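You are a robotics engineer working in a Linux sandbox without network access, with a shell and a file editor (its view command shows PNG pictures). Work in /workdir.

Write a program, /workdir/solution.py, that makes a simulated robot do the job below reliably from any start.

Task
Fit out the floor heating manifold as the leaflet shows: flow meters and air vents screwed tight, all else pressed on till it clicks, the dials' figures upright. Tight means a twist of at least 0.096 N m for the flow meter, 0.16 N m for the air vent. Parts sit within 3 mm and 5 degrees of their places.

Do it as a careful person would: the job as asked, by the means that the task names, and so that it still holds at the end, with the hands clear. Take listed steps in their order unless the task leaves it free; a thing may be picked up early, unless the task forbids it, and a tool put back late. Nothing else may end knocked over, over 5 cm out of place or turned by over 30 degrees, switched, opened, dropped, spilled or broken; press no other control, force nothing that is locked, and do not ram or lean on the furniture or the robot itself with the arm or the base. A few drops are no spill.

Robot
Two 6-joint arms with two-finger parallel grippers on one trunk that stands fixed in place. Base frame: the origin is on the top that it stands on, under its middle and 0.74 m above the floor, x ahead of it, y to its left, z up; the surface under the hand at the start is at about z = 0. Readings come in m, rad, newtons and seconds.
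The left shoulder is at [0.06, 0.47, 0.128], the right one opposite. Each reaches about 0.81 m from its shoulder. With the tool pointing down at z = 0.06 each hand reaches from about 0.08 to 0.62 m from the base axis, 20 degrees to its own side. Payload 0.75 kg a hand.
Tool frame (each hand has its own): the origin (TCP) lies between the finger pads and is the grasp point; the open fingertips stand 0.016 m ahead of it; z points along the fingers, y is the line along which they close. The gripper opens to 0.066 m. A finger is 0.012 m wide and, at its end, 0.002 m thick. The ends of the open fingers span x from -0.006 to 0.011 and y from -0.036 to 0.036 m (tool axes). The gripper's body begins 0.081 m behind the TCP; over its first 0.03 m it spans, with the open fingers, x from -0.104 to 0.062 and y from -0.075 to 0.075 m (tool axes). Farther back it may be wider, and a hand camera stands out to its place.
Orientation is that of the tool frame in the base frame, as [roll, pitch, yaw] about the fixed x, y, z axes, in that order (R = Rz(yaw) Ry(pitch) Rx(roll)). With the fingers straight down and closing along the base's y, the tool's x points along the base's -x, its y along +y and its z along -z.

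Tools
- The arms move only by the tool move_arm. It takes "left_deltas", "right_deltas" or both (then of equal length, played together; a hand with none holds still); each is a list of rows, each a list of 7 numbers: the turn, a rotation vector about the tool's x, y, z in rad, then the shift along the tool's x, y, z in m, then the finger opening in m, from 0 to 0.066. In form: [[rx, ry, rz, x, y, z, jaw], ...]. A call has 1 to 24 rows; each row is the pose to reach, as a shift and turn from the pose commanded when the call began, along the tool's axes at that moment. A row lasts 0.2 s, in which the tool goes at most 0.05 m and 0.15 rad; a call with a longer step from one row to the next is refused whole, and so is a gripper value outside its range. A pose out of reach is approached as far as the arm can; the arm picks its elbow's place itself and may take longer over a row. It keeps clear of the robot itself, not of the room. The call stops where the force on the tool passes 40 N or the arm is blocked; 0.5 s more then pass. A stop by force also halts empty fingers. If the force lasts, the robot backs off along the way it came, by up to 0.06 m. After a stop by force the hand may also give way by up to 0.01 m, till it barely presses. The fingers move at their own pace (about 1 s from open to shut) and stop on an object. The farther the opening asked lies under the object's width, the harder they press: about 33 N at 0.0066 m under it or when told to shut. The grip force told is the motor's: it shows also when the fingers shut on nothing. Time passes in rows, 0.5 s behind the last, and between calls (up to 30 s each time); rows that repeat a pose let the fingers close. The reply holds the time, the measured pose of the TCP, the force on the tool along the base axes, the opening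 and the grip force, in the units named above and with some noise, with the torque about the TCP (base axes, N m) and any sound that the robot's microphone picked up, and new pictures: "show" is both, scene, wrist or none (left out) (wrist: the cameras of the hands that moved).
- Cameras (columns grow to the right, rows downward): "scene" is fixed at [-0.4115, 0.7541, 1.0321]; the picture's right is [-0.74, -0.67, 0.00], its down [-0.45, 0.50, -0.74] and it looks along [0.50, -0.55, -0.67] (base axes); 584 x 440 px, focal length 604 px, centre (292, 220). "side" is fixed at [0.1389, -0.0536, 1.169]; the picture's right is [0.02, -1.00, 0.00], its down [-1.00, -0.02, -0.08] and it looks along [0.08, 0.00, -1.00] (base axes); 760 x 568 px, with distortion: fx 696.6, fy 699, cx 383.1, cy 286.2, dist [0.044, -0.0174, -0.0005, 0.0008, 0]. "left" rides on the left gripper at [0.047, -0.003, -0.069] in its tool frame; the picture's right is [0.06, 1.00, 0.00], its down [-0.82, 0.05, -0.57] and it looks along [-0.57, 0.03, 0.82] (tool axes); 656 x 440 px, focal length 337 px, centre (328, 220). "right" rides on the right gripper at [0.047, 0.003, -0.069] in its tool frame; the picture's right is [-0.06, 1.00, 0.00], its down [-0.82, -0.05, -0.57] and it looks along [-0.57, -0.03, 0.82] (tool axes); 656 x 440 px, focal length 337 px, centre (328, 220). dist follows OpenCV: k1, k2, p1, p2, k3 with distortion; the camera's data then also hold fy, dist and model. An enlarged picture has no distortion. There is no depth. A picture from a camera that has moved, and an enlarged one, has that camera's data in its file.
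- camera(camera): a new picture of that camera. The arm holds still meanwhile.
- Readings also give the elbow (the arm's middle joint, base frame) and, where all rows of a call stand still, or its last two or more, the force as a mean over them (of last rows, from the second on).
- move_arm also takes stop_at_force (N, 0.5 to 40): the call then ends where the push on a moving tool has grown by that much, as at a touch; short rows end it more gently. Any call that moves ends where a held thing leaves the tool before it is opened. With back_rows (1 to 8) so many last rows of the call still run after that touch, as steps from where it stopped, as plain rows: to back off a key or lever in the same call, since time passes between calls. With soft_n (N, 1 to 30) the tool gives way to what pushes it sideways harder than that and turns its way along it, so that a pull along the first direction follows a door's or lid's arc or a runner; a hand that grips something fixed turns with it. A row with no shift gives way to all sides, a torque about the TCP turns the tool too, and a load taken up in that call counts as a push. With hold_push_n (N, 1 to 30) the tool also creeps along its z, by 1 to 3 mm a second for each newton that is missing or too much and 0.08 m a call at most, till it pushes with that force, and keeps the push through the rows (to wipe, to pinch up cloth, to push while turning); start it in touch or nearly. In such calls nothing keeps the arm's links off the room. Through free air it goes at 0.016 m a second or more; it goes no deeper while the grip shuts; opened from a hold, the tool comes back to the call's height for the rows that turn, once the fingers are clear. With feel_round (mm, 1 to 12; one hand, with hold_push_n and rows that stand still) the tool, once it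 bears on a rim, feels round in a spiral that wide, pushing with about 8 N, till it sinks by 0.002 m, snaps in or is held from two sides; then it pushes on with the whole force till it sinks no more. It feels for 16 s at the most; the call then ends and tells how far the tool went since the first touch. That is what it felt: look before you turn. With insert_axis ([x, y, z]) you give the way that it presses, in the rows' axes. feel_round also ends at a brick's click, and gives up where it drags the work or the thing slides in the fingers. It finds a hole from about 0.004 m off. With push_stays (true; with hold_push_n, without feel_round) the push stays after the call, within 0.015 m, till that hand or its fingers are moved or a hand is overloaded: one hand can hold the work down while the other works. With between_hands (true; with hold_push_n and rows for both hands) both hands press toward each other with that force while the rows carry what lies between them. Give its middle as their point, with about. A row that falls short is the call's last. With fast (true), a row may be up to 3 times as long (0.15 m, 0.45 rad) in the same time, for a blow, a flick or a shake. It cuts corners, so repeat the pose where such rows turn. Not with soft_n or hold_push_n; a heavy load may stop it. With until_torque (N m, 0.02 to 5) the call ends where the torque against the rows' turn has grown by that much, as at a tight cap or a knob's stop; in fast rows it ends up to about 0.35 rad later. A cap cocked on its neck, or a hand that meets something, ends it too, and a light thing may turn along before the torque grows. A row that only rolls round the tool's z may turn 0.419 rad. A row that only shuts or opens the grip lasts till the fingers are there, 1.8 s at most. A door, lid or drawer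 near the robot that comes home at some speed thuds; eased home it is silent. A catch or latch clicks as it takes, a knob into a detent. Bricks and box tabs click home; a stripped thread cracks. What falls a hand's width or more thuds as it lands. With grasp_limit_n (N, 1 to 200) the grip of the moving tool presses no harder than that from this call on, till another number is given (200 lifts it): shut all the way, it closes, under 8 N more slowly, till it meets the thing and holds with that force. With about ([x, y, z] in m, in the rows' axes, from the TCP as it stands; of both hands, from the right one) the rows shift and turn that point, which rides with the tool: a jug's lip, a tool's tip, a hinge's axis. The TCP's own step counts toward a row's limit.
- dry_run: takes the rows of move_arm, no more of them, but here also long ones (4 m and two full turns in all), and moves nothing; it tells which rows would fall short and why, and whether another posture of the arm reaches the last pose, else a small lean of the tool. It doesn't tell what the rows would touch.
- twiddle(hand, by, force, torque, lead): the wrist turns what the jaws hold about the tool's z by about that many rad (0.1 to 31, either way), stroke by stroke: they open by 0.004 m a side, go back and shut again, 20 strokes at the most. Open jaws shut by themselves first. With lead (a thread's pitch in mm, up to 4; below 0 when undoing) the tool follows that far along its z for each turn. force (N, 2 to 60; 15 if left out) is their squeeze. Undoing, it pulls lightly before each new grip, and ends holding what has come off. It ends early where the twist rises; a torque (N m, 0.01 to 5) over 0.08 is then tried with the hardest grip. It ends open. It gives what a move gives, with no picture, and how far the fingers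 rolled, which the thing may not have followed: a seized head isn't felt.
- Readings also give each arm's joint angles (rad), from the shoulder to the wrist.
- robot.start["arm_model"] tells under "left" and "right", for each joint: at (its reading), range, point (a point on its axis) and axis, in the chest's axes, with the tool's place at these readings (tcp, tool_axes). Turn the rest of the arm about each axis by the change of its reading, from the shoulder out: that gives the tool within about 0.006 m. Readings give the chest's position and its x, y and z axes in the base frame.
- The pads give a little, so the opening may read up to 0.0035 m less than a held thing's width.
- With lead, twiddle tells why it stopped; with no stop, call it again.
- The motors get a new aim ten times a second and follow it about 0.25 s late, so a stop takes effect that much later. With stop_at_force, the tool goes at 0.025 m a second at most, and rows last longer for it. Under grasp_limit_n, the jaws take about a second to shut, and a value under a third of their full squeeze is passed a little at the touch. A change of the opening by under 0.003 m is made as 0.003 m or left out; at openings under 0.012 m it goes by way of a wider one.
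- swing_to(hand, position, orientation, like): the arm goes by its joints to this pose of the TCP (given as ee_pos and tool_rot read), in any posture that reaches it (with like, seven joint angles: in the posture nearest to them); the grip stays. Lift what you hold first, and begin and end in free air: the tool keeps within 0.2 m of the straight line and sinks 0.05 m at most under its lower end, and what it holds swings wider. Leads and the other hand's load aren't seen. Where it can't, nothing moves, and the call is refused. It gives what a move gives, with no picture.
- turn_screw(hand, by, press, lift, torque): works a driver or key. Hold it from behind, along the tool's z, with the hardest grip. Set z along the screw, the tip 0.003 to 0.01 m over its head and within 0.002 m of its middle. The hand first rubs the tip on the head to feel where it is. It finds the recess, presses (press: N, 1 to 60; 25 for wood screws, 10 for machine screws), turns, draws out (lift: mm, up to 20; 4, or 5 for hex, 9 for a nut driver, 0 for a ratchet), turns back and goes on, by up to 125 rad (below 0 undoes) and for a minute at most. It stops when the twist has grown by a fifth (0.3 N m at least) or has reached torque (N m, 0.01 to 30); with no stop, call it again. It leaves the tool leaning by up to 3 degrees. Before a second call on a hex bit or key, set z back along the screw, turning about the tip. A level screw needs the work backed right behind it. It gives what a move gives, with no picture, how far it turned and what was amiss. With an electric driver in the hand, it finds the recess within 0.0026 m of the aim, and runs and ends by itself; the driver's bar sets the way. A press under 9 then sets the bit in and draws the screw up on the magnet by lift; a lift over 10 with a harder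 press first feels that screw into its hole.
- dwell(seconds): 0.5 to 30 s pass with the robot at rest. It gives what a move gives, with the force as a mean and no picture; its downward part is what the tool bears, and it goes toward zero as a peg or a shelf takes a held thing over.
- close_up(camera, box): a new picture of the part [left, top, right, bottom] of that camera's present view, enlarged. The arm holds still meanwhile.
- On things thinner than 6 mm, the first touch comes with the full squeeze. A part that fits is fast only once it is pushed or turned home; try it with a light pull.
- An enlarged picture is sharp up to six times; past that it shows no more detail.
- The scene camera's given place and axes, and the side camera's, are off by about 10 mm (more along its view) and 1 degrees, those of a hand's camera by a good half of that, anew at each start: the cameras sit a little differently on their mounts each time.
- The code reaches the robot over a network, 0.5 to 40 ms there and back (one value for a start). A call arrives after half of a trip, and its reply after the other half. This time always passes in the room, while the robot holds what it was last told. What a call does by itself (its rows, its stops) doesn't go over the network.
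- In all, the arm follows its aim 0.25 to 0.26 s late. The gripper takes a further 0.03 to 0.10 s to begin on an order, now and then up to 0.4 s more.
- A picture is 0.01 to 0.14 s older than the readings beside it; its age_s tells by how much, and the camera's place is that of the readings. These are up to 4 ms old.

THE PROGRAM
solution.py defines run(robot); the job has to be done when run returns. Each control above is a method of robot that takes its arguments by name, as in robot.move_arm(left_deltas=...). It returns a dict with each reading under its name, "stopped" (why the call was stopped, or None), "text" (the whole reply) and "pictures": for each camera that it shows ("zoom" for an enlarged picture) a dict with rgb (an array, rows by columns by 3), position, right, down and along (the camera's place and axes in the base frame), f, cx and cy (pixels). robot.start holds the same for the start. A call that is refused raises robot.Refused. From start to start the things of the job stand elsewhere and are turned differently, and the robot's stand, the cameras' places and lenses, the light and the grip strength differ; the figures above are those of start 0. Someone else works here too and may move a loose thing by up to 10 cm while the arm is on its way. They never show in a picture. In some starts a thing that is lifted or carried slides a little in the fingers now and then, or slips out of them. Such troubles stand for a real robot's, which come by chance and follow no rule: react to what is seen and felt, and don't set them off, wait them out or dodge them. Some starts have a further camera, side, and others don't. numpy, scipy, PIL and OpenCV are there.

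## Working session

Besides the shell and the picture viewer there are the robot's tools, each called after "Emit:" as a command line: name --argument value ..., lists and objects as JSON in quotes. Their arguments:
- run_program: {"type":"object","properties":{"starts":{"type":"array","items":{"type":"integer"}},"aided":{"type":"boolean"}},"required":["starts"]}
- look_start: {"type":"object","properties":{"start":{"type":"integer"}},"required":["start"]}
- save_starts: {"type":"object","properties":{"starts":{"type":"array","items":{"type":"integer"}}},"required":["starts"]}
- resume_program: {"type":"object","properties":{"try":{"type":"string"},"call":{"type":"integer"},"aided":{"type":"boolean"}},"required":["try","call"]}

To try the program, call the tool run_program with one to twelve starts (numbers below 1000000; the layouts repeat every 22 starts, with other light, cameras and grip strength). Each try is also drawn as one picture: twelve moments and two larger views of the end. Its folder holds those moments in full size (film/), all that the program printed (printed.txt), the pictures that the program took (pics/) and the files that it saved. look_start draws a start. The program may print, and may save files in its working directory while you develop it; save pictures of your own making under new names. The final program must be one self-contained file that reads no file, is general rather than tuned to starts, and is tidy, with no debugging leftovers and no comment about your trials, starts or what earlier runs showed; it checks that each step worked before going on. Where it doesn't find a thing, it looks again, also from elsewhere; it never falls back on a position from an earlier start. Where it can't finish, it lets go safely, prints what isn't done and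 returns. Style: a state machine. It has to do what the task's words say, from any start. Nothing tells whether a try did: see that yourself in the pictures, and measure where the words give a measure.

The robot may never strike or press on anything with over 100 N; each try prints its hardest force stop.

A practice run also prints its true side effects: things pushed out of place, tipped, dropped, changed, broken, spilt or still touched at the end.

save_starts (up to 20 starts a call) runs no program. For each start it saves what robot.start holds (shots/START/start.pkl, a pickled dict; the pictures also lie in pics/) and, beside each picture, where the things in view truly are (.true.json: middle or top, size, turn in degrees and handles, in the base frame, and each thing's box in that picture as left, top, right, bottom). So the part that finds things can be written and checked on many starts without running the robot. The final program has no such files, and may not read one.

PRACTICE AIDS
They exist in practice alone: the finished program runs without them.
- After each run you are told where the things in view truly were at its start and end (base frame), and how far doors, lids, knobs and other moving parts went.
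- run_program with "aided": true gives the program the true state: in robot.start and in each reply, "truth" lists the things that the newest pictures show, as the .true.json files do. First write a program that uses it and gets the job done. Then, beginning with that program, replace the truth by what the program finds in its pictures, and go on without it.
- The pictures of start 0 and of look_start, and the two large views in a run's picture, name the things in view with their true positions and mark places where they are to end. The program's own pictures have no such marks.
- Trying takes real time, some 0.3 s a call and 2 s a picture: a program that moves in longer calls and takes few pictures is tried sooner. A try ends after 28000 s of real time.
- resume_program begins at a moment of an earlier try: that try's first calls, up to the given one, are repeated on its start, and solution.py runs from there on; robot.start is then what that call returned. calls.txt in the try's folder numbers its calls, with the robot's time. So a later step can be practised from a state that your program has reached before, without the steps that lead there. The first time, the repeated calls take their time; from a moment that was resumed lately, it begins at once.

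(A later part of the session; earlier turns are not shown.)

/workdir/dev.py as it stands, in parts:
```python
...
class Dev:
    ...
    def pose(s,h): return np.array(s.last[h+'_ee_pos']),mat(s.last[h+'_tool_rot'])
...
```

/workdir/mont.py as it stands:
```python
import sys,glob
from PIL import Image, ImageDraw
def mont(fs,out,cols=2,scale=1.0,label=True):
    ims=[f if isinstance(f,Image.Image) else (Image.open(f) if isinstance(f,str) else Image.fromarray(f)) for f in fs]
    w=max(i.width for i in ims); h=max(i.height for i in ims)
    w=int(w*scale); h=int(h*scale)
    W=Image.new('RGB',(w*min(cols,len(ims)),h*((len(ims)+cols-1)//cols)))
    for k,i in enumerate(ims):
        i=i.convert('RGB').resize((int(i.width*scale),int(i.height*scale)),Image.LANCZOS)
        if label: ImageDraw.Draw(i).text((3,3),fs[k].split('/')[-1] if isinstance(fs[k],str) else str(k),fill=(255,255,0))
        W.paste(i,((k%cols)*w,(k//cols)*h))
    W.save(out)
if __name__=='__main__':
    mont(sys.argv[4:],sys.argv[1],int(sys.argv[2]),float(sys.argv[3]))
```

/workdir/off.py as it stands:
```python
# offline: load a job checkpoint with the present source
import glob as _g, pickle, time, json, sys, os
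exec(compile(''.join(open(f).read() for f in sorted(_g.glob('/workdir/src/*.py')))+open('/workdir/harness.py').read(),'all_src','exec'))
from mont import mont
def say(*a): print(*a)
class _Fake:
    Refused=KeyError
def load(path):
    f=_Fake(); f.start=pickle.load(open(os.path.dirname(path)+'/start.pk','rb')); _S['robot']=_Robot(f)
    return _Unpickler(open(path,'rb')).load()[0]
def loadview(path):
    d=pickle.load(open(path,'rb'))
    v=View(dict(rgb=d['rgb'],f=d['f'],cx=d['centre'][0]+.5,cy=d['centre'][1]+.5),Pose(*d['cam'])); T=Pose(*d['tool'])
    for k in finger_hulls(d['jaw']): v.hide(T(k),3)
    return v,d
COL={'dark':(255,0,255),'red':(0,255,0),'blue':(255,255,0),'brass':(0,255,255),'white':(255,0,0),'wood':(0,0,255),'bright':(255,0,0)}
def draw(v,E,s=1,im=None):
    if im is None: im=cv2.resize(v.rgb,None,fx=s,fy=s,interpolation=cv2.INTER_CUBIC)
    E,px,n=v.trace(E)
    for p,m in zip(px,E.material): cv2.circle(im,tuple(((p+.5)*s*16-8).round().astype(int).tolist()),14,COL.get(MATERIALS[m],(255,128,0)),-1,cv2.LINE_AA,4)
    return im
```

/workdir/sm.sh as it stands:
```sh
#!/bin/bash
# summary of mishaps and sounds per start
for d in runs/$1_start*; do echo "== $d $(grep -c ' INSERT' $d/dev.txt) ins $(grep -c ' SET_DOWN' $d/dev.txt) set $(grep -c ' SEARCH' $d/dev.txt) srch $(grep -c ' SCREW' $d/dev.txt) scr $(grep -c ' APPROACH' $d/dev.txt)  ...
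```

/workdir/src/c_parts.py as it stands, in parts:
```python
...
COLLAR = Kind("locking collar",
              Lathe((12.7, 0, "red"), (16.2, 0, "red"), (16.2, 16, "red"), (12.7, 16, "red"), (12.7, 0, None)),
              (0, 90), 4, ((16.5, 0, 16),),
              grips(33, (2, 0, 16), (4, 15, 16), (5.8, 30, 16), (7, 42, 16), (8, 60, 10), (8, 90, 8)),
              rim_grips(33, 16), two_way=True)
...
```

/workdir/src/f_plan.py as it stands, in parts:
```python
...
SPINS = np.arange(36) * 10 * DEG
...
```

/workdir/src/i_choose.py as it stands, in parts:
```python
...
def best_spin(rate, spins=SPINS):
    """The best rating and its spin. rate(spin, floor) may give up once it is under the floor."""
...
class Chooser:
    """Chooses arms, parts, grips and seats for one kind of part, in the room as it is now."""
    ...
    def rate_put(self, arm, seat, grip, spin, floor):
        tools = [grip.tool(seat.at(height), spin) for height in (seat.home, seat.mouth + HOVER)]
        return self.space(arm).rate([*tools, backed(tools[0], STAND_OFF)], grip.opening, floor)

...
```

Emit:
run_program --starts '[12,13,14,15,16,17,18,19,20,21,7,1]' --aided true

```text
start 12: the program ran to its end; ended at 2016 s after 1470 calls; force stops 0; side effects: none; picture: runs/035_start12/film.png
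truly, at the start (base frame, m): flow meter middle [0.442, 0.099, 0.011], turned -130.0 degrees; locking collar middle [0.386, -0.36, 0.008], turned 45.0 degrees; adapter ring middle [0.343, -0.487, 0.006], turned -96.0 degrees; valve actuator middle [0.162, -0.251, 0.026], turned 105.0 degrees; flow meter middle [0.168, 0.255, 0.011], turned 138.0 degrees; locking collar middle [0.493, -0.19, 0.008], turned 96.0 degrees; adapter ring middle [0.43, -0.423, 0.006], turned 72.0 degrees; valve actuator middle [0.354, -0.225, 0.026], turned -55.0 degrees; flow meter middle [0.369, 0.24, 0.011], turned 97.0 degrees; locking collar middle [0.481, -0.018, 0.008], turned 60.0 degrees; adapter ring middle [0.245, -0.297, 0.006], turned -50.0 degrees; valve actuator middle [0.192, -0.415, 0.026], turned 64.0 degrees; flow meter middle [0.162, 0.369, 0.011], turned 77.0 degrees; locking collar middle [0.288, -0.226, 0.008], turned 177.0 degrees; adapter ring middle [0.129, -0.01, 0.006], turned 18.0 degrees; valve actuator middle [0.469, -0.344, 0.026], turned 19.0 degrees
truly, at the end (base frame, m): flow meter middle [0.365, 0.105, 0.134], turned -161.0 degrees; locking collar middle [0.365, 0.005, 0.121], turned 74.0 degrees; adapter ring middle [0.265, 0.105, 0.104], turned 154.0 degrees; valve actuator middle [0.265, 0.005, 0.128], turned 105.0 degrees; flow meter middle [0.365, -0.045, 0.134], turned 164.0 degrees; locking collar middle [0.365, 0.105, 0.121], turned 37.0 degrees; adapter ring middle [0.265, -0.045, 0.104], turned 133.0 degrees; valve actuator middle [0.265, -0.045, 0.128], turned -25.0 degrees; flow meter middle [0.365, 0.055, 0.134], turned 64.0 degrees; locking collar middle [0.365, 0.055, 0.121], turned 69.0 degrees; adapter ring middle [0.265, 0.005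, 0.104], turned -31.0 degrees; valve actuator middle [0.265, 0.105, 0.128], turned 114.0 degrees; flow meter middle [0.365, 0.005, 0.134], turned -175.0 degrees; locking collar middle [0.365, -0.045, 0.121], turned -83.0 degrees; adapter ring middle [0.265, 0.055, 0.104], turned 97.0 degrees; valve actuator middle [0.265, 0.055, 0.128], turned 69.0 degrees
The manifold is fitted out.

start 13: the program ran to its end; ended at 1654 s after 1241 calls; force stops 0; side effects: none; picture: runs/035_start13/film.png
truly, at the start (base frame, m): flow meter middle [0.209, -0.049, 0.011], turned 179.0 degrees; locking collar middle [0.51, -0.163, 0.008], turned -22.0 degrees; adapter ring middle [0.513, -0.23, 0.006], turned 49.0 degrees; valve actuator middle [0.349, -0.392, 0.026], turned 132.0 degrees; flow meter middle [0.441, 0.399, 0.011], turned 171.0 degrees; locking collar middle [0.178, -0.169, 0.008], turned -147.0 degrees; adapter ring middle [0.503, -0.48, 0.006], turned 118.0 degrees; valve actuator middle [0.492, -0.355, 0.026], turned -42.0 degrees; flow meter middle [0.534, 0.117, 0.011], turned 65.0 degrees; locking collar middle [0.196, 0.059, 0.008], turned 122.0 degrees; adapter ring middle [0.37, -0.255, 0.006], turned 44.0 degrees; valve actuator middle [0.42, -0.532, 0.026], turned 88.0 degrees; flow meter middle [0.532, 0.043, 0.011], turned 18.0 degrees; locking collar middle [0.561, -0.292, 0.008], turned 5.0 degrees; adapter ring middle [0.221, -0.248, 0.006], turned 72.0 degrees; valve actuator middle [0.196, -0.388, 0.026], turned 104.0 degrees
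truly, at the end (base frame, m): flow meter middle [0.415, 0.055, 0.134], turned -85.0 degrees; locking collar middle [0.415, 0.005, 0.121], turned -123.0 degrees; adapter ring middle [0.315, -0.095, 0.104], turned 69.0 degrees; valve actuator middle [0.315, -0.095, 0.128], turned -178.0 degrees; flow meter middle [0.415, 0.005, 0.134], turned 175.0 degrees; locking collar middle [0.415, -0.095, 0.121], turned -167.0 degrees; adapter ring middle [0.315, 0.055, 0.104], turned 179.0 degrees; valve actuator middle [0.315, 0.005, 0.128], turned 7.0 degrees; flow meter middle [0.415, -0.045, 0.134], turned -165.0 degrees; locking collar middle [0.415, 0.055, 0.121], turned 152.0 degrees; adapter ring middle [0.315, -0.045, 0.104], turned 74.0 degrees; valve actuator middle [0.315, 0.055, 0.128], turned 158.0 degrees; flow meter middle [0.415, -0.095, 0.134], turned 176.0 degrees; locking collar middle [0.415, -0.045, 0.121], turned 65.0 degrees; adapter ring middle [0.315, 0.005, 0.104], turned -68.0 degrees; valve actuator middle [0.315, -0.045, 0.128], turned 134.0 degrees
The manifold is fitted out.

start 14: the program ran to its end; ended at 1574 s after 1210 calls; force stops 0; side effects: none; picture: runs/035_start14/film.png
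truly, at the start (base frame, m): flow meter middle [0.246, -0.18, 0.017], turned 132.0 degrees; locking collar middle [0.16, -0.131, 0.008], turned -127.0 degrees; adapter ring middle [0.54, -0.478, 0.006], turned 37.0 degrees; valve actuator middle [0.19, -0.323, 0.026], turned 4.0 degrees; flow meter middle [0.346, 0.104, 0.011], turned 69.0 degrees; locking collar middle [0.517, -0.196, 0.008], turned -159.0 degrees; adapter ring middle [0.35, -0.641, 0.006], turned -37.0 degrees; valve actuator middle [0.375, -0.457, 0.026], turned -70.0 degrees; flow meter middle [0.308, 0.269, 0.011], turned -118.0 degrees; locking collar middle [0.536, -0.37, 0.008], turned 72.0 degrees; adapter ring middle [0.511, -0.3, 0.006], turned -145.0 degrees; valve actuator middle [0.511, -0.598, 0.026], turned 41.0 degrees; flow meter middle [0.427, 0.302, 0.011], turned 94.0 degrees; locking collar middle [0.229, -0.083, 0.008], turned 96.0 degrees; adapter ring middle [0.217, -0.557, 0.006], turned 66.0 degrees; valve actuator middle [0.631, -0.399, 0.026], turned -16.0 degrees
truly, at the end (base frame, m): flow meter middle [0.415, -0.195, 0.134], turned -97.0 degrees; locking collar middle [0.415, -0.095, 0.121], turned -76.0 degrees; adapter ring middle [0.315, -0.045, 0.104], turned 97.0 degrees; valve actuator middle [0.315, -0.045, 0.128], turned 13.0 degrees; flow meter middle [0.415, -0.095, 0.134], turned 110.0 degrees; locking collar middle [0.415, -0.045, 0.121], turned -171.0 degrees; adapter ring middle [0.315, -0.145, 0.104], turned 42.0 degrees; valve actuator middle [0.315, -0.095, 0.128], turned -10.0 degrees; flow meter middle [0.415, -0.045, 0.134], turned 85.0 degrees; locking collar middle [0.415, -0.195, 0.121], turned 131.0 degrees; adapter ring middle [0.315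, -0.095, 0.104], turned -124.0 degrees; valve actuator middle [0.315, -0.145, 0.128], turned 121.0 degrees; flow meter middle [0.415, -0.145, 0.134], turned 72.0 degrees; locking collar middle [0.415, -0.145, 0.121], turned -3.0 degrees; adapter ring middle [0.315, -0.195, 0.104], turned 146.0 degrees; valve actuator middle [0.315, -0.195, 0.128], turned 34.0 degrees
The manifold is fitted out.

start 15: the program ran to its end; ended at 2424 s after 2512 calls; force stops 0; side effects: none; picture: runs/035_start15/film.png
truly, at the start (base frame, m): flow meter middle [0.221, -0.068, 0.011], turned -115.0 degrees; locking collar middle [0.538, -0.272, 0.008], turned 8.0 degrees; adapter ring middle [0.569, -0.521, 0.006], turned -32.0 degrees; valve actuator middle [0.344, -0.462, 0.026], turned -45.0 degrees; flow meter middle [0.218, 0.039, 0.011], turned -131.0 degrees; locking collar middle [0.274, -0.342, 0.008], turned 169.0 degrees; adapter ring middle [0.499, -0.134, 0.006], turned 167.0 degrees; valve actuator middle [0.51, -0.349, 0.026], turned -159.0 degrees; flow meter middle [0.547, 0.287, 0.011], turned 15.0 degrees; locking collar middle [0.167, -0.32, 0.008], turned -76.0 degrees; adapter ring middle [0.485, -0.216, 0.006], turned -107.0 degrees; valve actuator middle [0.185, -0.224, 0.026], turned -162.0 degrees; flow meter middle [0.476, 0.117, 0.011], turned -162.0 degrees; locking collar middle [0.545, -0.215, 0.008], turned 70.0 degrees; adapter ring middle [0.678, -0.353, 0.006], turned -125.0 degrees; valve actuator middle [0.278, -0.554, 0.026], turned 50.0 degrees
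truly, at the end (base frame, m): flow meter middle [0.415, -0.095, 0.134], turned -154.0 degrees; locking collar middle [0.415, -0.145, 0.121], turned 6.0 degrees; adapter ring middle [0.569, -0.521, 0.006], turned -32.0 degrees; valve actuator middle [0.344, -0.462, 0.026], turned -45.0 degrees; flow meter middle [0.415, -0.045, 0.134], turned 159.0 degrees; locking collar middle [0.415, -0.095, 0.121], turned -173.0 degrees; adapter ring middle [0.499, -0.134, 0.006], turned 167.0 degrees; valve actuator middle [0.51, -0.349, 0.026], turned -159.0 degrees; flow meter middle [0.415, -0.145, 0.134], turned 154.0 degrees; locking collar middle [0.131, 0.004, 0.008], turned -158.0 degrees; adapter ring middle [0.485, -0.216, 0.006], turned -107.0 degrees; valve actuator middle [0.184, -0.224, 0.026], turned -162.0 degrees; flow meter middle [0.415, 0.005, 0.134], turned 106.0 degrees; locking collar middle [0.415, -0.045, 0.121], turned 111.0 degrees; adapter ring middle [0.678, -0.353, 0.006], turned -125.0 degrees; valve actuator middle [0.278, -0.554, 0.026], turned 50.0 degrees
Not done: locking collar 1, air vent on the flow bar, air vent on the return bar, adapter ring 1, adapter ring 2, adapter ring 3, adapter ring 4, valve actuator 1, valve actuator 2, valve actuator 3, valve actuator 4, red dial on the flow bar, blue dial on the return bar

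start 16: the program ran to its end; ended at 2080 s after 1559 calls; force stops 0; side effects: none; picture: runs/035_start16/film.png
truly, at the start (base frame, m): flow meter middle [0.451, 0.186, 0.011], turned -98.0 degrees; locking collar middle [0.116, -0.031, 0.008], turned -101.0 degrees; adapter ring middle [0.074, -0.319, 0.006], turned 125.0 degrees; valve actuator middle [0.233, -0.341, 0.026], turned 80.0 degrees; flow meter middle [0.384, -0.065, 0.011], turned 86.0 degrees; locking collar middle [0.516, -0.321, 0.008], turned -2.0 degrees; adapter ring middle [0.489, -0.422, 0.006], turned 80.0 degrees; valve actuator middle [0.412, -0.266, 0.026], turned 47.0 degrees; flow meter middle [0.472, 0.379, 0.011], turned 72.0 degrees; locking collar middle [0.261, -0.538, 0.008], turned 45.0 degrees; adapter ring middle [0.327, -0.277, 0.006], turned 139.0 degrees; valve actuator middle [0.416, -0.174, 0.026], turned -146.0 degrees; flow meter middle [0.375, 0.169, 0.011], turned 14.0 degrees; locking collar middle [0.44, 0.004, 0.008], turned 61.0 degrees; adapter ring middle [0.397, -0.354, 0.006], turned 17.0 degrees; valve actuator middle [0.094, -0.172, 0.026], turned -122.0 degrees
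truly, at the end (base frame, m): flow meter middle [0.315, -0.095, 0.134], turned 32.0 degrees; locking collar middle [0.315, 0.005, 0.121], turned 38.0 degrees; adapter ring middle [0.215, -0.095, 0.104], turned -35.0 degrees; valve actuator middle [0.215, 0.005, 0.128], turned 120.0 degrees; flow meter middle [0.315, 0.005, 0.134], turned -55.0 degrees; locking collar middle [0.315, -0.045, 0.121], turned 38.0 degrees; adapter ring middle [0.215, -0.045, 0.104], turned 149.0 degrees; valve actuator middle [0.215, -0.095, 0.128], turned 77.0 degrees; flow meter middle [0.315, -0.045, 0.134], turned 165.0 degrees; locking collar middle [0.315, -0.095, 0.121], turned 116.0 degrees; adapter ring middle [0.215, 0.055, 0.104], turned 78.0 degrees; valve actuator middle [0.215, 0.055, 0.128], turned -85.0 degrees; flow meter middle [0.315, 0.055, 0.134], turned 126.0 degrees; locking collar middle [0.315, 0.055, 0.121], turned 51.0 degrees; adapter ring middle [0.215, 0.005, 0.104], turned 66.0 degrees; valve actuator middle [0.215, -0.045, 0.128], turned -132.0 degrees
The manifold is fitted out.

start 17: the program ran to its end; ended at 1788 s after 1342 calls; force stops 0; side effects: none; picture: runs/035_start17/film.png
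truly, at the start (base frame, m): flow meter middle [0.28, 0.248, 0.011], turned 53.0 degrees; locking collar middle [0.503, -0.021, 0.008], turned 42.0 degrees; adapter ring middle [0.22, -0.259, 0.006], turned -98.0 degrees; valve actuator middle [0.194, -0.437, 0.026], turned 41.0 degrees; flow meter middle [0.459, 0.208, 0.011], turned -76.0 degrees; locking collar middle [0.472, -0.154, 0.008], turned -53.0 degrees; adapter ring middle [0.513, -0.373, 0.006], turned 66.0 degrees; valve actuator middle [0.125, -0.298, 0.026], turned -152.0 degrees; flow meter middle [0.496, 0.321, 0.011], turned 51.0 degrees; locking collar middle [0.425, -0.265, 0.008], turned 96.0 degrees; adapter ring middle [0.138, 0.012, 0.006], turned -98.0 degrees; valve actuator middle [0.352, -0.342, 0.026], turned 52.0 degrees; flow meter middle [0.2, 0.408, 0.011], turned 52.0 degrees; locking collar middle [0.147, -0.188, 0.008], turned -165.0 degrees; adapter ring middle [0.375, -0.421, 0.006], turned 100.0 degrees; valve actuator middle [0.442, -0.4, 0.026], turned 148.0 degrees
truly, at the end (base frame, m): flow meter middle [0.365, -0.045, 0.134], turned -85.0 degrees; locking collar middle [0.365, 0.055, 0.121], turned 23.0 degrees; adapter ring middle [0.265, 0.005, 0.104], turned -78.0 degrees; valve actuator middle [0.265, 0.105, 0.128], turned -29.0 degrees; flow meter middle [0.365, 0.055, 0.134], turned -91.0 degrees; locking collar middle [0.365, 0.105, 0.121], turned -143.0 degrees; adapter ring middle [0.265, 0.105, 0.104], turned 85.0 degrees; valve actuator middle [0.265, 0.005, 0.128], turned -151.0 degrees; flow meter middle [0.365, 0.105, 0.134], turned -135.0 degrees; locking collar middle [0.365, 0.005, 0.121], turned 146.0 degrees; adapter ring middle [0.265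, 0.055, 0.104], turned 162.0 degrees; valve actuator middle [0.265, -0.045, 0.128], turned 91.0 degrees; flow meter middle [0.365, 0.005, 0.134], turned -35.0 degrees; locking collar middle [0.365, -0.045, 0.121], turned 176.0 degrees; adapter ring middle [0.265, -0.045, 0.104], turned 149.0 degrees; valve actuator middle [0.265, 0.055, 0.128], turned -152.0 degrees
The manifold is fitted out.

start 18: the program ran to its end; ended at 1694 s after 1320 calls; force stops 0; side effects: none; picture: runs/035_start18/film.png
truly, at the start (base frame, m): flow meter middle [0.088, 0.029, 0.011], turned -123.0 degrees; locking collar middle [0.454, -0.599, 0.008], turned -166.0 degrees; adapter ring middle [0.264, -0.447, 0.006], turned 134.0 degrees; valve actuator middle [0.427, -0.335, 0.026], turned 49.0 degrees; flow meter middle [0.461, -0.065, 0.011], turned 17.0 degrees; locking collar middle [0.417, -0.449, 0.008], turned -37.0 degrees; adapter ring middle [0.182, -0.442, 0.006], turned -113.0 degrees; valve actuator middle [0.329, -0.594, 0.026], turned 176.0 degrees; flow meter middle [0.118, 0.129, 0.011], turned -70.0 degrees; locking collar middle [0.292, -0.373, 0.008], turned -90.0 degrees; adapter ring middle [0.038, -0.2, 0.006], turned 35.0 degrees; valve actuator middle [0.516, -0.441, 0.026], turned -43.0 degrees; flow meter middle [0.193, 0.096, 0.011], turned 110.0 degrees; locking collar middle [0.441, -0.154, 0.008], turned -176.0 degrees; adapter ring middle [0.334, -0.466, 0.006], turned 180.0 degrees; valve actuator middle [0.429, -0.218, 0.026], turned 135.0 degrees
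truly, at the end (base frame, m): flow meter middle [0.315, -0.045, 0.134], turned -14.0 degrees; locking collar middle [0.315, -0.195, 0.121], turned -96.0 degrees; adapter ring middle [0.215, -0.045, 0.104], turned -166.0 degrees; valve actuator middle [0.215, -0.095, 0.128], turned 99.0 degrees; flow meter middle [0.315, -0.095, 0.134], turned 30.0 degrees; locking collar middle [0.315, -0.145, 0.121], turned 13.0 degrees; adapter ring middle [0.215, -0.195, 0.104], turned -135.0 degrees; valve actuator middle [0.215, -0.045, 0.128], turned -84.0 degrees; flow meter middle [0.315, -0.145, 0.134], turned 45.0 degrees; locking collar middle [0.315, -0.045, 0.121], turned -50.0 degrees; adapter ring middle [0.215, -0.145, 0.104], turned 4.0 degrees; valve actuator middle [0.215, -0.195, 0.128], turned 17.0 degrees; flow meter middle [0.315, -0.195, 0.134], turned -41.0 degrees; locking collar middle [0.315, -0.095, 0.121], turned -166.0 degrees; adapter ring middle [0.215, -0.095, 0.104], turned -110.0 degrees; valve actuator middle [0.215, -0.145, 0.128], turned 171.0 degrees
The manifold is fitted out.

start 19: the program ran to its end; ended at 1494 s after 1129 calls; force stops 0; side effects: none; picture: runs/035_start19/film.png
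truly, at the start (base frame, m): flow meter middle [0.205, 0.263, 0.011], turned 117.0 degrees; locking collar middle [0.669, -0.466, 0.008], turned -156.0 degrees; adapter ring middle [0.121, -0.225, 0.006], turned -60.0 degrees; valve actuator middle [0.298, -0.523, 0.026], turned -6.0 degrees; flow meter middle [0.189, 0.14, 0.011], turned 75.0 degrees; locking collar middle [0.518, -0.21, 0.008], turned -156.0 degrees; adapter ring middle [0.349, -0.35, 0.006], turned -60.0 degrees; valve actuator middle [0.479, -0.406, 0.026], turned 99.0 degrees; flow meter middle [0.271, 0.276, 0.011], turned 13.0 degrees; locking collar middle [0.572, -0.402, 0.008], turned 169.0 degrees; adapter ring middle [0.241, -0.587, 0.006], turned 28.0 degrees; valve actuator middle [0.645, -0.392, 0.026], turned 134.0 degrees; flow meter middle [0.194, 0.091, 0.011], turned -180.0 degrees; locking collar middle [0.524, -0.117, 0.008], turned 89.0 degrees; adapter ring middle [0.515, -0.272, 0.006], turned 23.0 degrees; valve actuator middle [0.392, -0.57, 0.026], turned -176.0 degrees
truly, at the end (base frame, m): flow meter middle [0.415, -0.145, 0.134], turned 154.0 degrees; locking collar middle [0.415, -0.045, 0.121], turned 162.0 degrees; adapter ring middle [0.315, -0.095, 0.104], turned -81.0 degrees; valve actuator middle [0.315, -0.045, 0.128], turned 64.0 degrees; flow meter middle [0.415, -0.095, 0.134], turned 78.0 degrees; locking collar middle [0.415, -0.145, 0.121], turned -146.0 degrees; adapter ring middle [0.315, -0.145, 0.104], turned 50.0 degrees; valve actuator middle [0.315, -0.145, 0.128], turned 149.0 degrees; flow meter middle [0.415, -0.195, 0.134], turned 119.0 degrees; locking collar middle [0.415, -0.095, 0.121], turned -151.0 degrees; adapter ring middle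 [0.315, -0.045, 0.104], turned 118.0 degrees; valve actuator middle [0.315, -0.195, 0.128], turned -19.0 degrees; flow meter middle [0.415, -0.045, 0.134], turned 55.0 degrees; locking collar middle [0.415, -0.195, 0.121], turned 39.0 degrees; adapter ring middle [0.315, -0.195, 0.104], turned 41.0 degrees; valve actuator middle [0.315, -0.095, 0.128], turned -86.0 degrees
The manifold is fitted out.

start 20: the program ran to its end; ended at 1597 s after 1274 calls; force stops 0; side effects: none; picture: runs/035_start20/film.png
truly, at the start (base frame, m): flow meter middle [0.23, 0.039, 0.011], turned -176.0 degrees; locking collar middle [0.205, -0.494, 0.008], turned 36.0 degrees; adapter ring middle [0.197, -0.592, 0.006], turned 114.0 degrees; valve actuator middle [0.187, -0.295, 0.026], turned -159.0 degrees; flow meter middle [0.182, 0.108, 0.011], turned 120.0 degrees; locking collar middle [0.318, -0.59, 0.008], turned -112.0 degrees; adapter ring middle [0.595, -0.476, 0.006], turned 101.0 degrees; valve actuator middle [0.423, -0.447, 0.026], turned -83.0 degrees; flow meter middle [0.432, 0.104, 0.011], turned 83.0 degrees; locking collar middle [0.463, -0.552, 0.008], turned 81.0 degrees; adapter ring middle [0.299, -0.495, 0.006], turned 64.0 degrees; valve actuator middle [0.515, -0.348, 0.026], turned -141.0 degrees; flow meter middle [0.549, 0.045, 0.011], turned -67.0 degrees; locking collar middle [0.197, -0.112, 0.008], turned -141.0 degrees; adapter ring middle [0.53, -0.208, 0.006], turned -28.0 degrees; valve actuator middle [0.436, -0.659, 0.026], turned 88.0 degrees
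truly, at the end (base frame, m): flow meter middle [0.415, -0.045, 0.134], turned 75.0 degrees; locking collar middle [0.415, -0.145, 0.121], turned 86.0 degrees; adapter ring middle [0.315, -0.045, 0.104], turned -145.0 degrees; valve actuator middle [0.315, -0.045, 0.128], turned -159.0 degrees; flow meter middle [0.415, -0.095, 0.134], turned 177.0 degrees; locking collar middle [0.415, -0.195, 0.121], turned -42.0 degrees; adapter ring middle [0.315, -0.145, 0.104], turned 152.0 degrees; valve actuator middle [0.315, -0.095, 0.128], turned -33.0 degrees; flow meter middle [0.415, -0.195, 0.134], turned 55.0 degrees; locking collar middle [0.415, -0.045, 0.121], turned 171.0 degrees; adapter ring middle [0.315, -0.095, 0.104], turned 125.0 degrees; valve actuator middle [0.315, -0.195, 0.128], turned -101.0 degrees; flow meter middle [0.415, -0.145, 0.134], turned -86.0 degrees; locking collar middle [0.415, -0.095, 0.121], turned -161.0 degrees; adapter ring middle [0.315, -0.194, 0.104], turned -27.0 degrees; valve actuator middle [0.315, -0.145, 0.128], turned 178.0 degrees
The manifold is fitted out.

start 21: the program ran to its end; ended at 1519 s after 1198 calls; force stops 0; side effects: none; picture: runs/035_start21/film.png
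truly, at the start (base frame, m): flow meter middle [0.454, 0.098, 0.011], turned 168.0 degrees; locking collar middle [0.344, -0.463, 0.008], turned 0.0 degrees; adapter ring middle [0.108, -0.297, 0.006], turned -180.0 degrees; valve actuator middle [0.384, -0.396, 0.026], turned 171.0 degrees; flow meter middle [0.243, 0.298, 0.011], turned -4.0 degrees; locking collar middle [0.384, -0.564, 0.008], turned 89.0 degrees; adapter ring middle [0.219, -0.387, 0.006], turned 71.0 degrees; valve actuator middle [0.62, -0.51, 0.026], turned -55.0 degrees; flow meter middle [0.338, 0.283, 0.011], turned -176.0 degrees; locking collar middle [0.292, -0.384, 0.008], turned -74.0 degrees; adapter ring middle [0.203, -0.136, 0.006], turned -89.0 degrees; valve actuator middle [0.231, -0.534, 0.026], turned 151.0 degrees; flow meter middle [0.236, 0.148, 0.011], turned 135.0 degrees; locking collar middle [0.51, -0.117, 0.008], turned 106.0 degrees; adapter ring middle [0.463, -0.433, 0.006], turned -58.0 degrees; valve actuator middle [0.59, -0.401, 0.026], turned -116.0 degrees
truly, at the end (base frame, m): flow meter middle [0.415, -0.095, 0.134], turned 145.0 degrees; locking collar middle [0.415, -0.145, 0.121], turned 50.0 degrees; adapter ring middle [0.315, -0.095, 0.104], turned 158.0 degrees; valve actuator middle [0.315, -0.045, 0.128], turned -139.0 degrees; flow meter middle [0.415, -0.145, 0.134], turned 165.0 degrees; locking collar middle [0.415, -0.045, 0.121], turned -162.0 degrees; adapter ring middle [0.315, -0.045, 0.104], turned 72.0 degrees; valve actuator middle [0.315, -0.145, 0.128], turned 6.0 degrees; flow meter middle [0.415, -0.195, 0.134], turned 91.0 degrees; locking collar middle [0.415, -0.095, 0.121], turned -44.0 degrees; adapter ring middle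 [0.315, -0.145, 0.104], turned -112.0 degrees; valve actuator middle [0.315, -0.195, 0.128], turned -130.0 degrees; flow meter middle [0.415, -0.045, 0.134], turned -79.0 degrees; locking collar middle [0.415, -0.195, 0.121], turned 117.0 degrees; adapter ring middle [0.315, -0.195, 0.104], turned -8.0 degrees; valve actuator middle [0.315, -0.095, 0.128], turned -66.0 degrees
The manifold is fitted out.

start 7: the program ran to its end; ended at 1718 s after 1359 calls; force stops 0; side effects: none; picture: runs/035_start7/film.png
truly, at the start (base frame, m): flow meter middle [0.228, -0.087, 0.011], turned -130.0 degrees; locking collar middle [0.214, -0.153, 0.008], turned -24.0 degrees; adapter ring middle [0.622, -0.378, 0.006], turned -105.0 degrees; valve actuator middle [0.532, -0.297, 0.026], turned 72.0 degrees; flow meter middle [0.541, 0.084, 0.011], turned 41.0 degrees; locking collar middle [0.473, -0.424, 0.008], turned -32.0 degrees; adapter ring middle [0.569, -0.539, 0.006], turned 166.0 degrees; valve actuator middle [0.372, -0.391, 0.026], turned -31.0 degrees; flow meter middle [0.399, 0.301, 0.011], turned 151.0 degrees; locking collar middle [0.505, -0.171, 0.008], turned -58.0 degrees; adapter ring middle [0.204, -0.465, 0.006], turned 69.0 degrees; valve actuator middle [0.294, -0.405, 0.026], turned 79.0 degrees; flow meter middle [0.235, 0.149, 0.011], turned 125.0 degrees; locking collar middle [0.223, -0.213, 0.008], turned 7.0 degrees; adapter ring middle [0.472, -0.52, 0.006], turned 178.0 degrees; valve actuator middle [0.354, -0.559, 0.026], turned -58.0 degrees
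truly, at the end (base frame, m): flow meter middle [0.415, -0.095, 0.134], turned 176.0 degrees; locking collar middle [0.415, -0.145, 0.121], turned -114.0 degrees; adapter ring middle [0.315, -0.145, 0.104], turned -154.0 degrees; valve actuator middle [0.315, -0.195, 0.128], turned 82.0 degrees; flow meter middle [0.415, -0.045, 0.134], turned 180.0 degrees; locking collar middle [0.415, -0.045, 0.121], turned 37.0 degrees; adapter ring middle [0.315, -0.095, 0.104], turned -135.0 degrees; valve actuator middle [0.315, -0.145, 0.128], turned 19.0 degrees; flow meter middle [0.415, -0.195, 0.134], turned 5.0 degrees; locking collar middle [0.415, -0.195, 0.121], turned -37.0 degrees; adapter ring middle [0.315, -0.195, 0.104], turned 138.0 degrees; valve actuator middle [0.315, -0.045, 0.128], turned 129.0 degrees; flow meter middle [0.415, -0.145, 0.134], turned -25.0 degrees; locking collar middle [0.415, -0.095, 0.121], turned 77.0 degrees; adapter ring middle [0.315, -0.045, 0.104], turned -121.0 degrees; valve actuator middle [0.315, -0.095, 0.128], turned 22.0 degrees
The manifold is fitted out.

start 1: the program ran to its end; ended at 1719 s after 1335 calls; force stops 3, the hardest at 42 N; side effects: none; picture: runs/035_start1/film.png
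truly, at the start (base frame, m): flow meter middle [0.208, 0.054, 0.011], turned 27.0 degrees; locking collar middle [0.294, -0.419, 0.008], turned -175.0 degrees; adapter ring middle [0.183, -0.308, 0.006], turned -134.0 degrees; valve actuator middle [0.242, -0.482, 0.026], turned 159.0 degrees; flow meter middle [0.268, 0.148, 0.011], turned 107.0 degrees; locking collar middle [0.395, -0.342, 0.008], turned 36.0 degrees; adapter ring middle [0.269, -0.353, 0.006], turned -12.0 degrees; valve actuator middle [0.616, -0.455, 0.026], turned -79.0 degrees; flow meter middle [0.189, 0.303, 0.011], turned 53.0 degrees; locking collar middle [0.529, -0.031, 0.008], turned 175.0 degrees; adapter ring middle [0.518, -0.259, 0.006], turned -95.0 degrees; valve actuator middle [0.504, -0.352, 0.026], turned 89.0 degrees; flow meter middle [0.297, 0.315, 0.011], turned 122.0 degrees; locking collar middle [0.357, -0.461, 0.008], turned -79.0 degrees; adapter ring middle [0.53, -0.153, 0.006], turned 29.0 degrees; valve actuator middle [0.501, -0.471, 0.026], turned 105.0 degrees
truly, at the end (base frame, m): flow meter middle [0.415, 0.005, 0.134], turned -30.0 degrees; locking collar middle [0.415, -0.095, 0.121], turned -135.0 degrees; adapter ring middle [0.315, 0.005, 0.104], turned -145.0 degrees; valve actuator middle [0.315, -0.145, 0.128], turned -131.0 degrees; flow meter middle [0.415, -0.145, 0.134], turned 138.0 degrees; locking collar middle [0.415, -0.045, 0.121], turned 136.0 degrees; adapter ring middle [0.315, -0.145, 0.104], turned 8.0 degrees; valve actuator middle [0.315, -0.095, 0.128], turned -19.0 degrees; flow meter middle [0.415, -0.095, 0.134], turned 176.0 degrees; locking collar middle [0.415, 0.005, 0.121], turned 84.0 degrees; adapter ring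 middle [0.315, -0.045, 0.104], turned -64.0 degrees; valve actuator middle [0.315, -0.045, 0.128], turned 139.0 degrees; flow meter middle [0.415, -0.045, 0.134], turned 60.0 degrees; locking collar middle [0.415, -0.145, 0.121], turned -28.0 degrees; adapter ring middle [0.315, -0.095, 0.104], turned 49.0 degrees; valve actuator middle [0.315, 0.005, 0.128], turned 166.0 degrees
The manifold is fitted out.
```

```bash
cd /workdir; ./sm.sh 035 140 5; grep -h "SHOVE \[" runs/035_start*/dev.txt | cut -c1-150
```

```text
== runs/035_start1 25 ins 4 set 3 srch 6 scr 26 appr 32 sinks 14 snaps 88 free
1186 #879 !! Could not press the part till it clicks: stopped: stopped in row 5 (right hand): the force on the tool passed its limit at 40 N
1236 #925 !! Could not press the part till it clicks: stopped: stopped in row 3 (right hand): the force on the tool passed its limit at 42 N
1281 #967 !! Could not press the part till it clicks: stopped: stopped in row 2 (right hand): the force on the tool passed its limit at 41 N
== runs/035_start12 21 ins 6 set 48 srch 6 scr 35 appr 40 sinks 14 snaps 120 free
== runs/035_start13 20 ins 2 set 10 srch 6 scr 26 appr 29 sinks 14 snaps 85 free
== runs/035_start14 20 ins 5 set 16 srch 6 scr 27 appr 27 sinks 14 snaps 94 free
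== runs/035_start15 7 ins 82 set 1 srch 4 scr 91 appr 11 sinks 3 snaps 440 free
727 #537       ! move_arm ['heard: thud', 'stopped in row 12 (right hand): the held thing left the tool; the commanded pose is now the measu
727 #537 !! Could not bring the part over its seat: stopped: stopped in row 12 (right hand): the held thing left the tool; the commanded pos
== runs/035_start16 24 ins 10 set 20 srch 6 scr 39 appr 44 sinks 14 snaps 137 free
2014 #1505 !! Could not lay the part on the table for another grip: a pose is out of reach.
== runs/035_start17 21 ins 7 set 14 srch 6 scr 29 appr 29 sinks 15 snaps 112 free
== runs/035_start18 20 ins 9 set 12 srch 6 scr 34 appr 27 sinks 14 snaps 117 free
== runs/035_start19 20 ins 3 set 9 srch 6 scr 24 appr 27 sinks 14 snaps 76 free
1431 #1076 !! Could not lay the part on the table for another grip: a pose is out of reach.
== runs/035_start20 21 ins 5 set 3 srch 6 scr 30 appr 28 sinks 14 snaps 91 free
== runs/035_start21 20 ins 3 set 5 srch 6 scr 30 appr 26 sinks 14 snaps 90 free
== runs/035_start7 20 ins 6 set 6 srch 6 scr 30 appr 33 sinks 14 snaps 104 free
54 #36       ! move_arm ['heard: thud', 'stopped in row 9 (left hand): the held thing left the tool; the commanded pose is now the measured 
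54 #36 !! Could not bring the part over its seat: stopped: stopped in row 9 (left hand): the held thing left the tool; the commanded pose is
1128 #877 !! Could not take the part: the part is not in the grip.
1119 #802   pick ('right', 'locking collar [-191. -666.   16.] tilt 90 d5.2', 'lean -90 w0 SHOVE [ 0. 48.  0.]', 'spin 0', 'score 1.0')
487 #348   pick ('left', 'flow meter [ 67. 224.  11.] tilt 96 d5.1', 'lean -94 w0 SHOVE [138.   0.   0.]', 'spin 0', 'score 2.0')
```

```bash
cd /workdir && grep -n "pick\|INSERT\|!!\|SET_DOWN" runs/035_start15/dev.txt | awk -F: '$1>230' | cut -c1-150 | head -50
```

```text
231:538 #400 INSERT flow meter 1
279:709 #523   pick ('right', 'locking collar [-197. -248.    8.] tilt 0 d11.8', 'lean -0 w33 ', 'spin 50', 'score 5.0')
290:727 #537 !! Could not bring the part over its seat: stopped: stopped in row 12 (right hand): the held thing left the tool; the commanded pose is n
295:730 #541   pick ('right', 'locking collar [ -91. -271.    8.] tilt 0 d7.6', 'lean -0 w33 ', 'spin 30', 'score 5.0')
307:746 #557 INSERT locking collar 3
320:768 #577   pick ('right', 'locking collar [ 173. -202.    8.] tilt 0 d8.2', 'lean -0 w33 ', 'spin 50', 'score 4.9')
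332:784 #592 INSERT locking collar 4
346:807 #614   pick ('right', 'locking collar [ 179. -146.    8.] tilt 0 d1.4', 'lean -15 w33 ', 'spin 30', 'score 5.7')
358:822 #630 INSERT locking collar 2
372:854 #655   pick None
377:858 #658   pick ('left', 'locking collar [-152.  -44.    8.] tilt 0 d7.2', 'lean -15 w33 ', 'spin 290', 'score 5.9')
387:875 #672 SET_DOWN 
394:885 #682   pick ('left', 'locking collar [-236.   74.    8.] tilt 0 d0.7', 'lean -15 w33 ', 'spin 300', 'score 5.8')
404:895 #695 SET_DOWN 
411:904 #705   pick ('left', 'locking collar [-235.   74.    8.] tilt 0 d0.7', 'lean -15 w33 ', 'spin 310', 'score 5.8')
421:915 #718 SET_DOWN 
428:923 #728   pick ('left', 'locking collar [-235.   75.    8.] tilt 0 d0.7', 'lean -15 w33 ', 'spin 320', 'score 5.8')
438:932 #740 SET_DOWN 
445:941 #750   pick ('left', 'locking collar [-236.   73.    8.] tilt 0 d0.7', 'lean -15 w33 ', 'spin 320', 'score 5.7')
455:952 #764 SET_DOWN 
462:960 #774   pick ('left', 'locking collar [-236.   75.    8.] tilt 0 d0.7', 'lean -15 w33 ', 'spin 330', 'score 5.8')
472:973 #788 SET_DOWN 
479:981 #798   pick ('left', 'locking collar [-236.   73.    8.] tilt 0 d0.7', 'lean -15 w33 ', 'spin 330', 'score 5.7')
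489:992 #811 SET_DOWN 
496:1000 #821   pick ('left', 'locking collar [-237.   73.    8.] tilt 0 d0.7', 'lean -15 w33 ', 'spin 330', 'score 5.7')
506:1009 #833 SET_DOWN 
513:1017 #843   pick ('left', 'locking collar [-234.   73.    8.] tilt 0 d0.7', 'lean -15 w33 ', 'spin 340', 'score 5.8')
523:1027 #855 SET_DOWN 
530:1036 #865   pick ('left', 'locking collar [-236.   72.    8.] tilt 0 d0.7', 'lean -15 w33 ', 'spin 340', 'score 5.7')
540:1050 #880 SET_DOWN 
547:1058 #890   pick ('left', 'locking collar [-237.   72.    8.] tilt 0 d0.7', 'lean -15 w33 ', 'spin 340', 'score 5.7')
557:1073 #905 SET_DOWN 
564:1081 #915   pick ('left', 'locking collar [-235.   73.    8.] tilt 0 d0.7', 'lean -15 w33 ', 'spin 350', 'score 5.8')
574:1091 #928 SET_DOWN 
581:1099 #938   pick ('left', 'locking collar [-234.   73.    8.] tilt 0 d0.7', 'lean -15 w33 ', 'spin 0', 'score 5.8')
591:1109 #950 SET_DOWN 
598:1117 #960   pick ('left', 'locking collar [-235.   74.    8.] tilt 0 d0.7', 'lean -15 w33 ', 'spin 10', 'score 5.8')
608:1128 #973 SET_DOWN 
615:1136 #983   pick ('left', 'locking collar [-237.   71.    8.] tilt 0 d0.7', 'lean -15 w33 ', 'spin 10', 'score 5.7')
625:1148 #997 SET_DOWN 
632:1156 #1007   pick ('left', 'locking collar [-235.   73.    8.] tilt 0 d0.7', 'lean -15 w33 ', 'spin 20', 'score 5.8')
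642:1167 #1020 SET_DOWN 
649:1175 #1030   pick ('left', 'locking collar [-235.   72.    8.] tilt 0 d0.7', 'lean -15 w33 ', 'spin 30', 'score 5.8')
659:1185 #1042 SET_DOWN 
666:1193 #1052   pick ('left', 'locking collar [-235.   73.    8.] tilt 0 d0.7', 'lean -15 w33 ', 'spin 40', 'score 5.7')
676:1204 #1065 SET_DOWN 
683:1212 #1075   pick ('left', 'locking collar [-236.   71.    8.] tilt 0 d0.7', 'lean -15 w33 ', 'spin 40', 'score 5.7')
693:1223 #1088 SET_DOWN 
700:1232 #1098   pick ('left', 'locking collar [-236.   73.    8.] tilt 0 d0.7', 'lean -15 w33 ', 'spin 50', 'score 5.8')
710:1242 #1110 SET_DOWN 
```

```bash
cd /workdir && sed -n 394,404p runs/035_start15/dev.txt | cut -c1-200; cat > t72.py <<'E'
exec(open('off.py').read())
job=load('runs/035_start15/j0695.pk'); room=job.room; arm=job.arm; C=Chooser(room,COLLAR)
for name,g in (('held',job.held_grip),('plan',job.pick.grip)):
    print(name,g.pose.p*1e3,g.pose.axis,[ (s.name,best_spin(functools.partial(C.rate_put,arm,s,g))) for s in C.seats])
    s=C.seats[0]
    print([round(C.rate_put(arm,s,g,sp,-1)*1e3,1) for sp in SPINS])
E
python3 t72.py
```

```text
885 #682   pick ('left', 'locking collar [-236.   74.    8.] tilt 0 d0.7', 'lean -15 w33 ', 'spin 300', 'score 5.8')
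885 #682 APPROACH 
887 #685     look l free
887 #685     scan missing [0, 1, 0, 1, 1, 1, 1] interest 665 + [] - []
887 #685 GRASP 
889 #688     look l free
892 #691       line z 20.0 [-0.2  0.1 -1.2] F [-1.1  3.8  1.1]
895 #695     look l free
895 #695     held True 0.92/0.95 94 slid [-0.5  0.2  0.  -0.1 -0.2 -0.1] mid [ 1.6  0.1 11.4] lean -13.1 -0.3 jaw 31.6
895 #695 CARRY 
895 #695 SET_DOWN 
held [-0.5  0.8 19.4] [ 0.1 -0.2 -1. ] [('locking collar 1', (-0.004, None))]
[-inf, -inf, -inf, -inf, -inf, -inf, -inf, -inf, -inf, -inf, -inf, -inf, -inf, -inf, -inf, -inf, -inf, -inf, -inf, -inf, -inf, -inf, -inf, -inf, -inf, -inf, -inf, -inf, -inf, -inf, -inf, -inf, -inf, -inf, -inf, -inf]
plan [-2.2  0.  20. ] [ 0.3  0.  -1. ] [('locking collar 1', (np.float64(0.0059701461299930285), np.float64(5.410520681182422)))]
[-inf, -inf, -inf, -inf, -inf, -inf, -inf, -inf, -inf, -inf, -inf, -inf, -inf, -inf, -inf, -inf, -inf, -inf, -inf, -inf, -inf, -inf, -inf, -inf, -inf, -inf, -inf, -inf, -inf, np.float64(5.8), np.float64(5.9), np.float64(6.0), np.float64(5.9), -inf, -inf, -inf]
```

```bash
cd /workdir && awk '$1>=1150 && $1<=1340' runs/035_start1/dev.txt | grep -v "look \|line z\|scan" | cut -c1-170 | head -70
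```

```text
1159 #856     held True 1.00/1.00 113 slid [ 0.7  0.1 -6.4  0.1  0.1 -0.1] mid [2.7 0.  9.9] lean 1.3 0.2 jaw 34.8
1159 #856 CARRY 
1163 #859     held True 0.96/0.95 112 slid [-0.5 -0.2  6.6  0.1 -0.1 -0.2] mid [2.6 0.  9.9] lean 1.5 0.2 jaw 34.8
1163 #859 INSERT adapter ring 1
1165 #862     held True 0.96/0.97 112 slid [ 0.4 -0.5 -6.5  0.1 -0.  -0.2] mid [2.6 0.1 9.9] lean 1.5 0.2 jaw 34.8
1170 #867       sink off [0. 0.] rim +0.0 depth 0.6 at [0.6 0.8] F [1.  1.8 3.4]
1179 #875       sink off [-1.2  0.4] rim +0.0 depth 9.3 at [-0.1  0.6] F [3.5 5.  6.4]
1179 #875 PRESS 
1181 #876       press 18 z 99.1 [ 0.1 -0.2 -0.2 -0.2 -0.1 -0.3] F [ 0.4  0.4 10.7]
1183 #877       press 30 z 98.8 [ 0.  -0.1 -0.2  0.  -0.3 -0.4] F [-1.8 -3.8 16.3]
1184 #878       press 42 z 98.4 [-0.  -0.1 -0.1 -0.2 -0.1 -1. ] F [-1.  -0.9 25.2]
1186 #879       ! move_arm ['stopped in row 5 (right hand): the force on the tool passed its limit at 40 N (the readings are from after the stop); the commanded pose is n
1186 #879 !! Could not press the part till it clicks: stopped: stopped in row 5 (right hand): the force on the tool passed its limit at 40 N (the readings are from after 
1186 #879 RECOVER 
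1188 #882     held True 0.93/0.92 112 slid [ 0.2 -0.7 -6.6  0.2 -0.1 -0.2] mid [2.7 0.1 9.8] lean 1.9 0.3 jaw 34.8
1188 #882 CARRY 
1193 #886     held True 0.98/0.98 113 slid [ 0.6 -0.1 -6.6  0.1  0.1 -0.1] mid [2.7 0.  9.7] lean 1.8 0.4 jaw 34.8
1193 #886 INSERT adapter ring 2
1196 #890     held True 0.91/0.93 112 slid [ 0.3 -0.9  6.6  0.1  0.2 -0.2] mid [2.7 0.1 9.7] lean 1.9 0.4 jaw 34.8
1203 #896       sink off [-0.  0.] rim +0.0 depth 8.9 at [-0.1  0. ] F [0.8 1.3 9.5]
1203 #896 PRESS 
1205 #897       press 18 z 99.5 [ 0.4 -0.1  0.  -0.1  0.2 -0.1] F [ 2.2  3.  16.1]
1206 #898       press 30 z 99.4 [ 0.1 -0.3  0.1 -0.4 -0.3 -1.4] F [-1.3 -1.8 18. ]
1208 #899       press 42 z 98.0 [ 0.1 -0.3  0.2 -0.1  0.  -0.1] F [-1.3 -0.6 27.6]
1209 #900       press 52 z 97.8 [ 0.1 -0.3  0.2 -0.1  0.  -0.3] F [-0.5 -1.2 35.6]
1210 #901       press 52 z 97.6 [ 0.1 -0.3  0.2 -0.1  0.   0. ] F [ 0.9  2.2 37.3]
1211 #902       press 51 z 97.6 [ 0.2 -0.3  0.2  0.   0.1  0.1] F [ 1.6  2.1 35.3]
1212 #903       press 52 z 97.7 [ 0.2 -0.3  0.2 -0.1 -0.2 -0. ] F [-2.7 -2.7 33.3]
1213 #904       press 55 z 97.6 [ 0.2 -0.3  0.2 -0.   0.1  0.1] F [ 1.   2.1 39.4]
1214 #905       press 50 z 97.7 [ 0.2 -0.3  0.2 -0.1 -0.2 -0. ] F [-2.2 -3.9 32.3]
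1215 #906       press 54 z 97.6 [ 0.2 -0.3  0.2 -0.1  0.   0. ] F [ 0.4  0.9 39. ]
1218 #908 INSERT adapter ring 2
1220 #912     held True 0.93/0.93 112 slid [ 0.5 -0.6 -0.   0.1  0.1 -0.1] mid [2.8 0.  9.7] lean 1.9 0.4 jaw 34.8
1228 #919       sink off [-0.  0.] rim +0.0 depth 9.0 at [-0.2  0.2] F [ 0.9  2.2 10.9]
1228 #919 PRESS 
1230 #920       press 18 z 99.4 [ 0.2 -0.1  0.1 -0.2 -0.2 -0.3] F [-0.8 -1.4 11.4]
1231 #921       press 30 z 99.1 [ 0.2 -0.1  0.1 -0.3  0.  -0.2] F [-1.8 -1.6 17.3]
1233 #922       press 42 z 98.9 [ 0.1 -0.3  0.1  0.2 -0.1 -1. ] F [-1.9 -2.7 23.9]
1234 #923       press 54 z 97.8 [ 0.1 -0.3  0.1 -0.1  0.  -0.1] F [ 0.3  1.9 38.2]
1235 #924       press 56 z 97.7 [ 0.1 -0.3  0.1 -0.1 -0.  -0.1] F [-3.  -2.8 35.6]
1236 #925       ! move_arm ['stopped in row 3 (right hand): the force on the tool passed its limit at 42 N (the readings are from after the stop); the commanded pose is n
1236 #925 !! Could not press the part till it clicks: stopped: stopped in row 3 (right hand): the force on the tool passed its limit at 42 N (the readings are from after 
1236 #925 RECOVER 
1239 #928     held True 0.88/0.96 113 slid [ 0.7 -0.7 -0.   0.1  0.2 -0.2] mid [2.8 0.  9.7] lean 2.0 0.3 jaw 34.8
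1239 #928 CARRY 
1243 #932     held True 0.87/0.91 113 slid [ 1.1  0.2  6.6 -0.1  0.2 -0.2] mid [2.8 0.1 9.7] lean 2.1 0.2 jaw 34.8
1243 #932 INSERT adapter ring 3
1244 #935     held True 0.80/0.82 113 slid [ 1.5  0.2  6.6 -0.2  0.4 -0.6] mid [2.7 0.  9.7] lean 2.2 0.3 jaw 34.8
1253 #942       sink off [ 0. -0.] rim +0.0 depth 8.6 at [0.2 0.1] F [-0.3 -1.   0.9]
1253 #942 PRESS 
1254 #943       press 18 z 99.8 [ 0.   0.1 -0.  -0.  -0.1 -0.6] F [-2.5 -2.9 13.3]
1256 #944       press 30 z 99.1 [-0.1  0.2  0.  -0.1  0.1 -1.1] F [ 1.7  1.3 19.2]
1257 #945       press 42 z 98.1 [ 0.1  0.1 -0.  -0.1  0.  -0.3] F [-0.2 -2.1 29.6]
1258 #946       press 50 z 97.8 [ 0.2  0.  -0.   0.1  0.2  0. ] F [-1.  -1.  36.9]
1259 #947       press 48 z 97.8 [ 0.1 -0.   0.  -0.1 -0.2 -0.1] F [-1.6 -1.8 36.4]
1260 #948       press 48 z 97.7 [ 0.1 -0.   0.  -0.1  0.   0. ] F [-0.4 -1.4 34.8]
1261 #949       press 49 z 97.7 [ 0.1 -0.   0.  -0.   0.  -0. ] F [-0.9 -1.2 37.1]
1262 #950       press 48 z 97.7 [ 0.1 -0.1  0.  -0.2 -0.1 -0.2] F [ 0.1 -0.8 36.6]
1263 #951       press 47 z 97.5 [ 0.1 -0.1  0.  -0.  -0.1  0. ] F [-0.1 -0.7 34. ]
1264 #952       press 50 z 97.5 [ 0.1 -0.1 -0.   0.1  0.1  0.1] F [ 0.6  0.3 38.7]
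1266 #954 INSERT adapter ring 3
1268 #957     held True 0.76/0.80 113 slid [ 1.1  1.2 -6.5 -0.2  0.4 -0.5] mid [2.8 0.  9.7] lean 2.3 0.3 jaw 34.8
1273 #961       sink off [ 0. -0.] rim +0.0 depth 7.5 at [0.4 0.3] F [0.9 1.1 0.9]
1273 #961 PRESS 
1275 #962       press 18 z 100.9 [ 0.   0.1  0.1 -0.3 -0.4 -1.8] F [-1.1 -1.7 10.8]
1276 #963       press 30 z 99.2 [ 0.2  0.   0.2 -0.2 -0.  -1. ] F [-0.9 -1.  19.3]
1278 #964       press 42 z 98.2 [ 0.2  0.   0.2  0.   0.1 -0.1] F [-0.4  0.1 30. ]
1279 #965       press 54 z 98.1 [ 0.2 -0.   0.2 -0.1  0.  -0.1] F [-0.2 -0.9 36. ]
1280 #966       press 59 z 97.9 [ 0.2 -0.   0.2 -0.2 -0.1 -0.1] F [-0.9 -1.6 37.9]
1281 #967       ! move_arm ['stopped in row 2 (right hand): the force on the tool passed its limit at 41 N (the readings are from after the stop); the commanded pose is n
```

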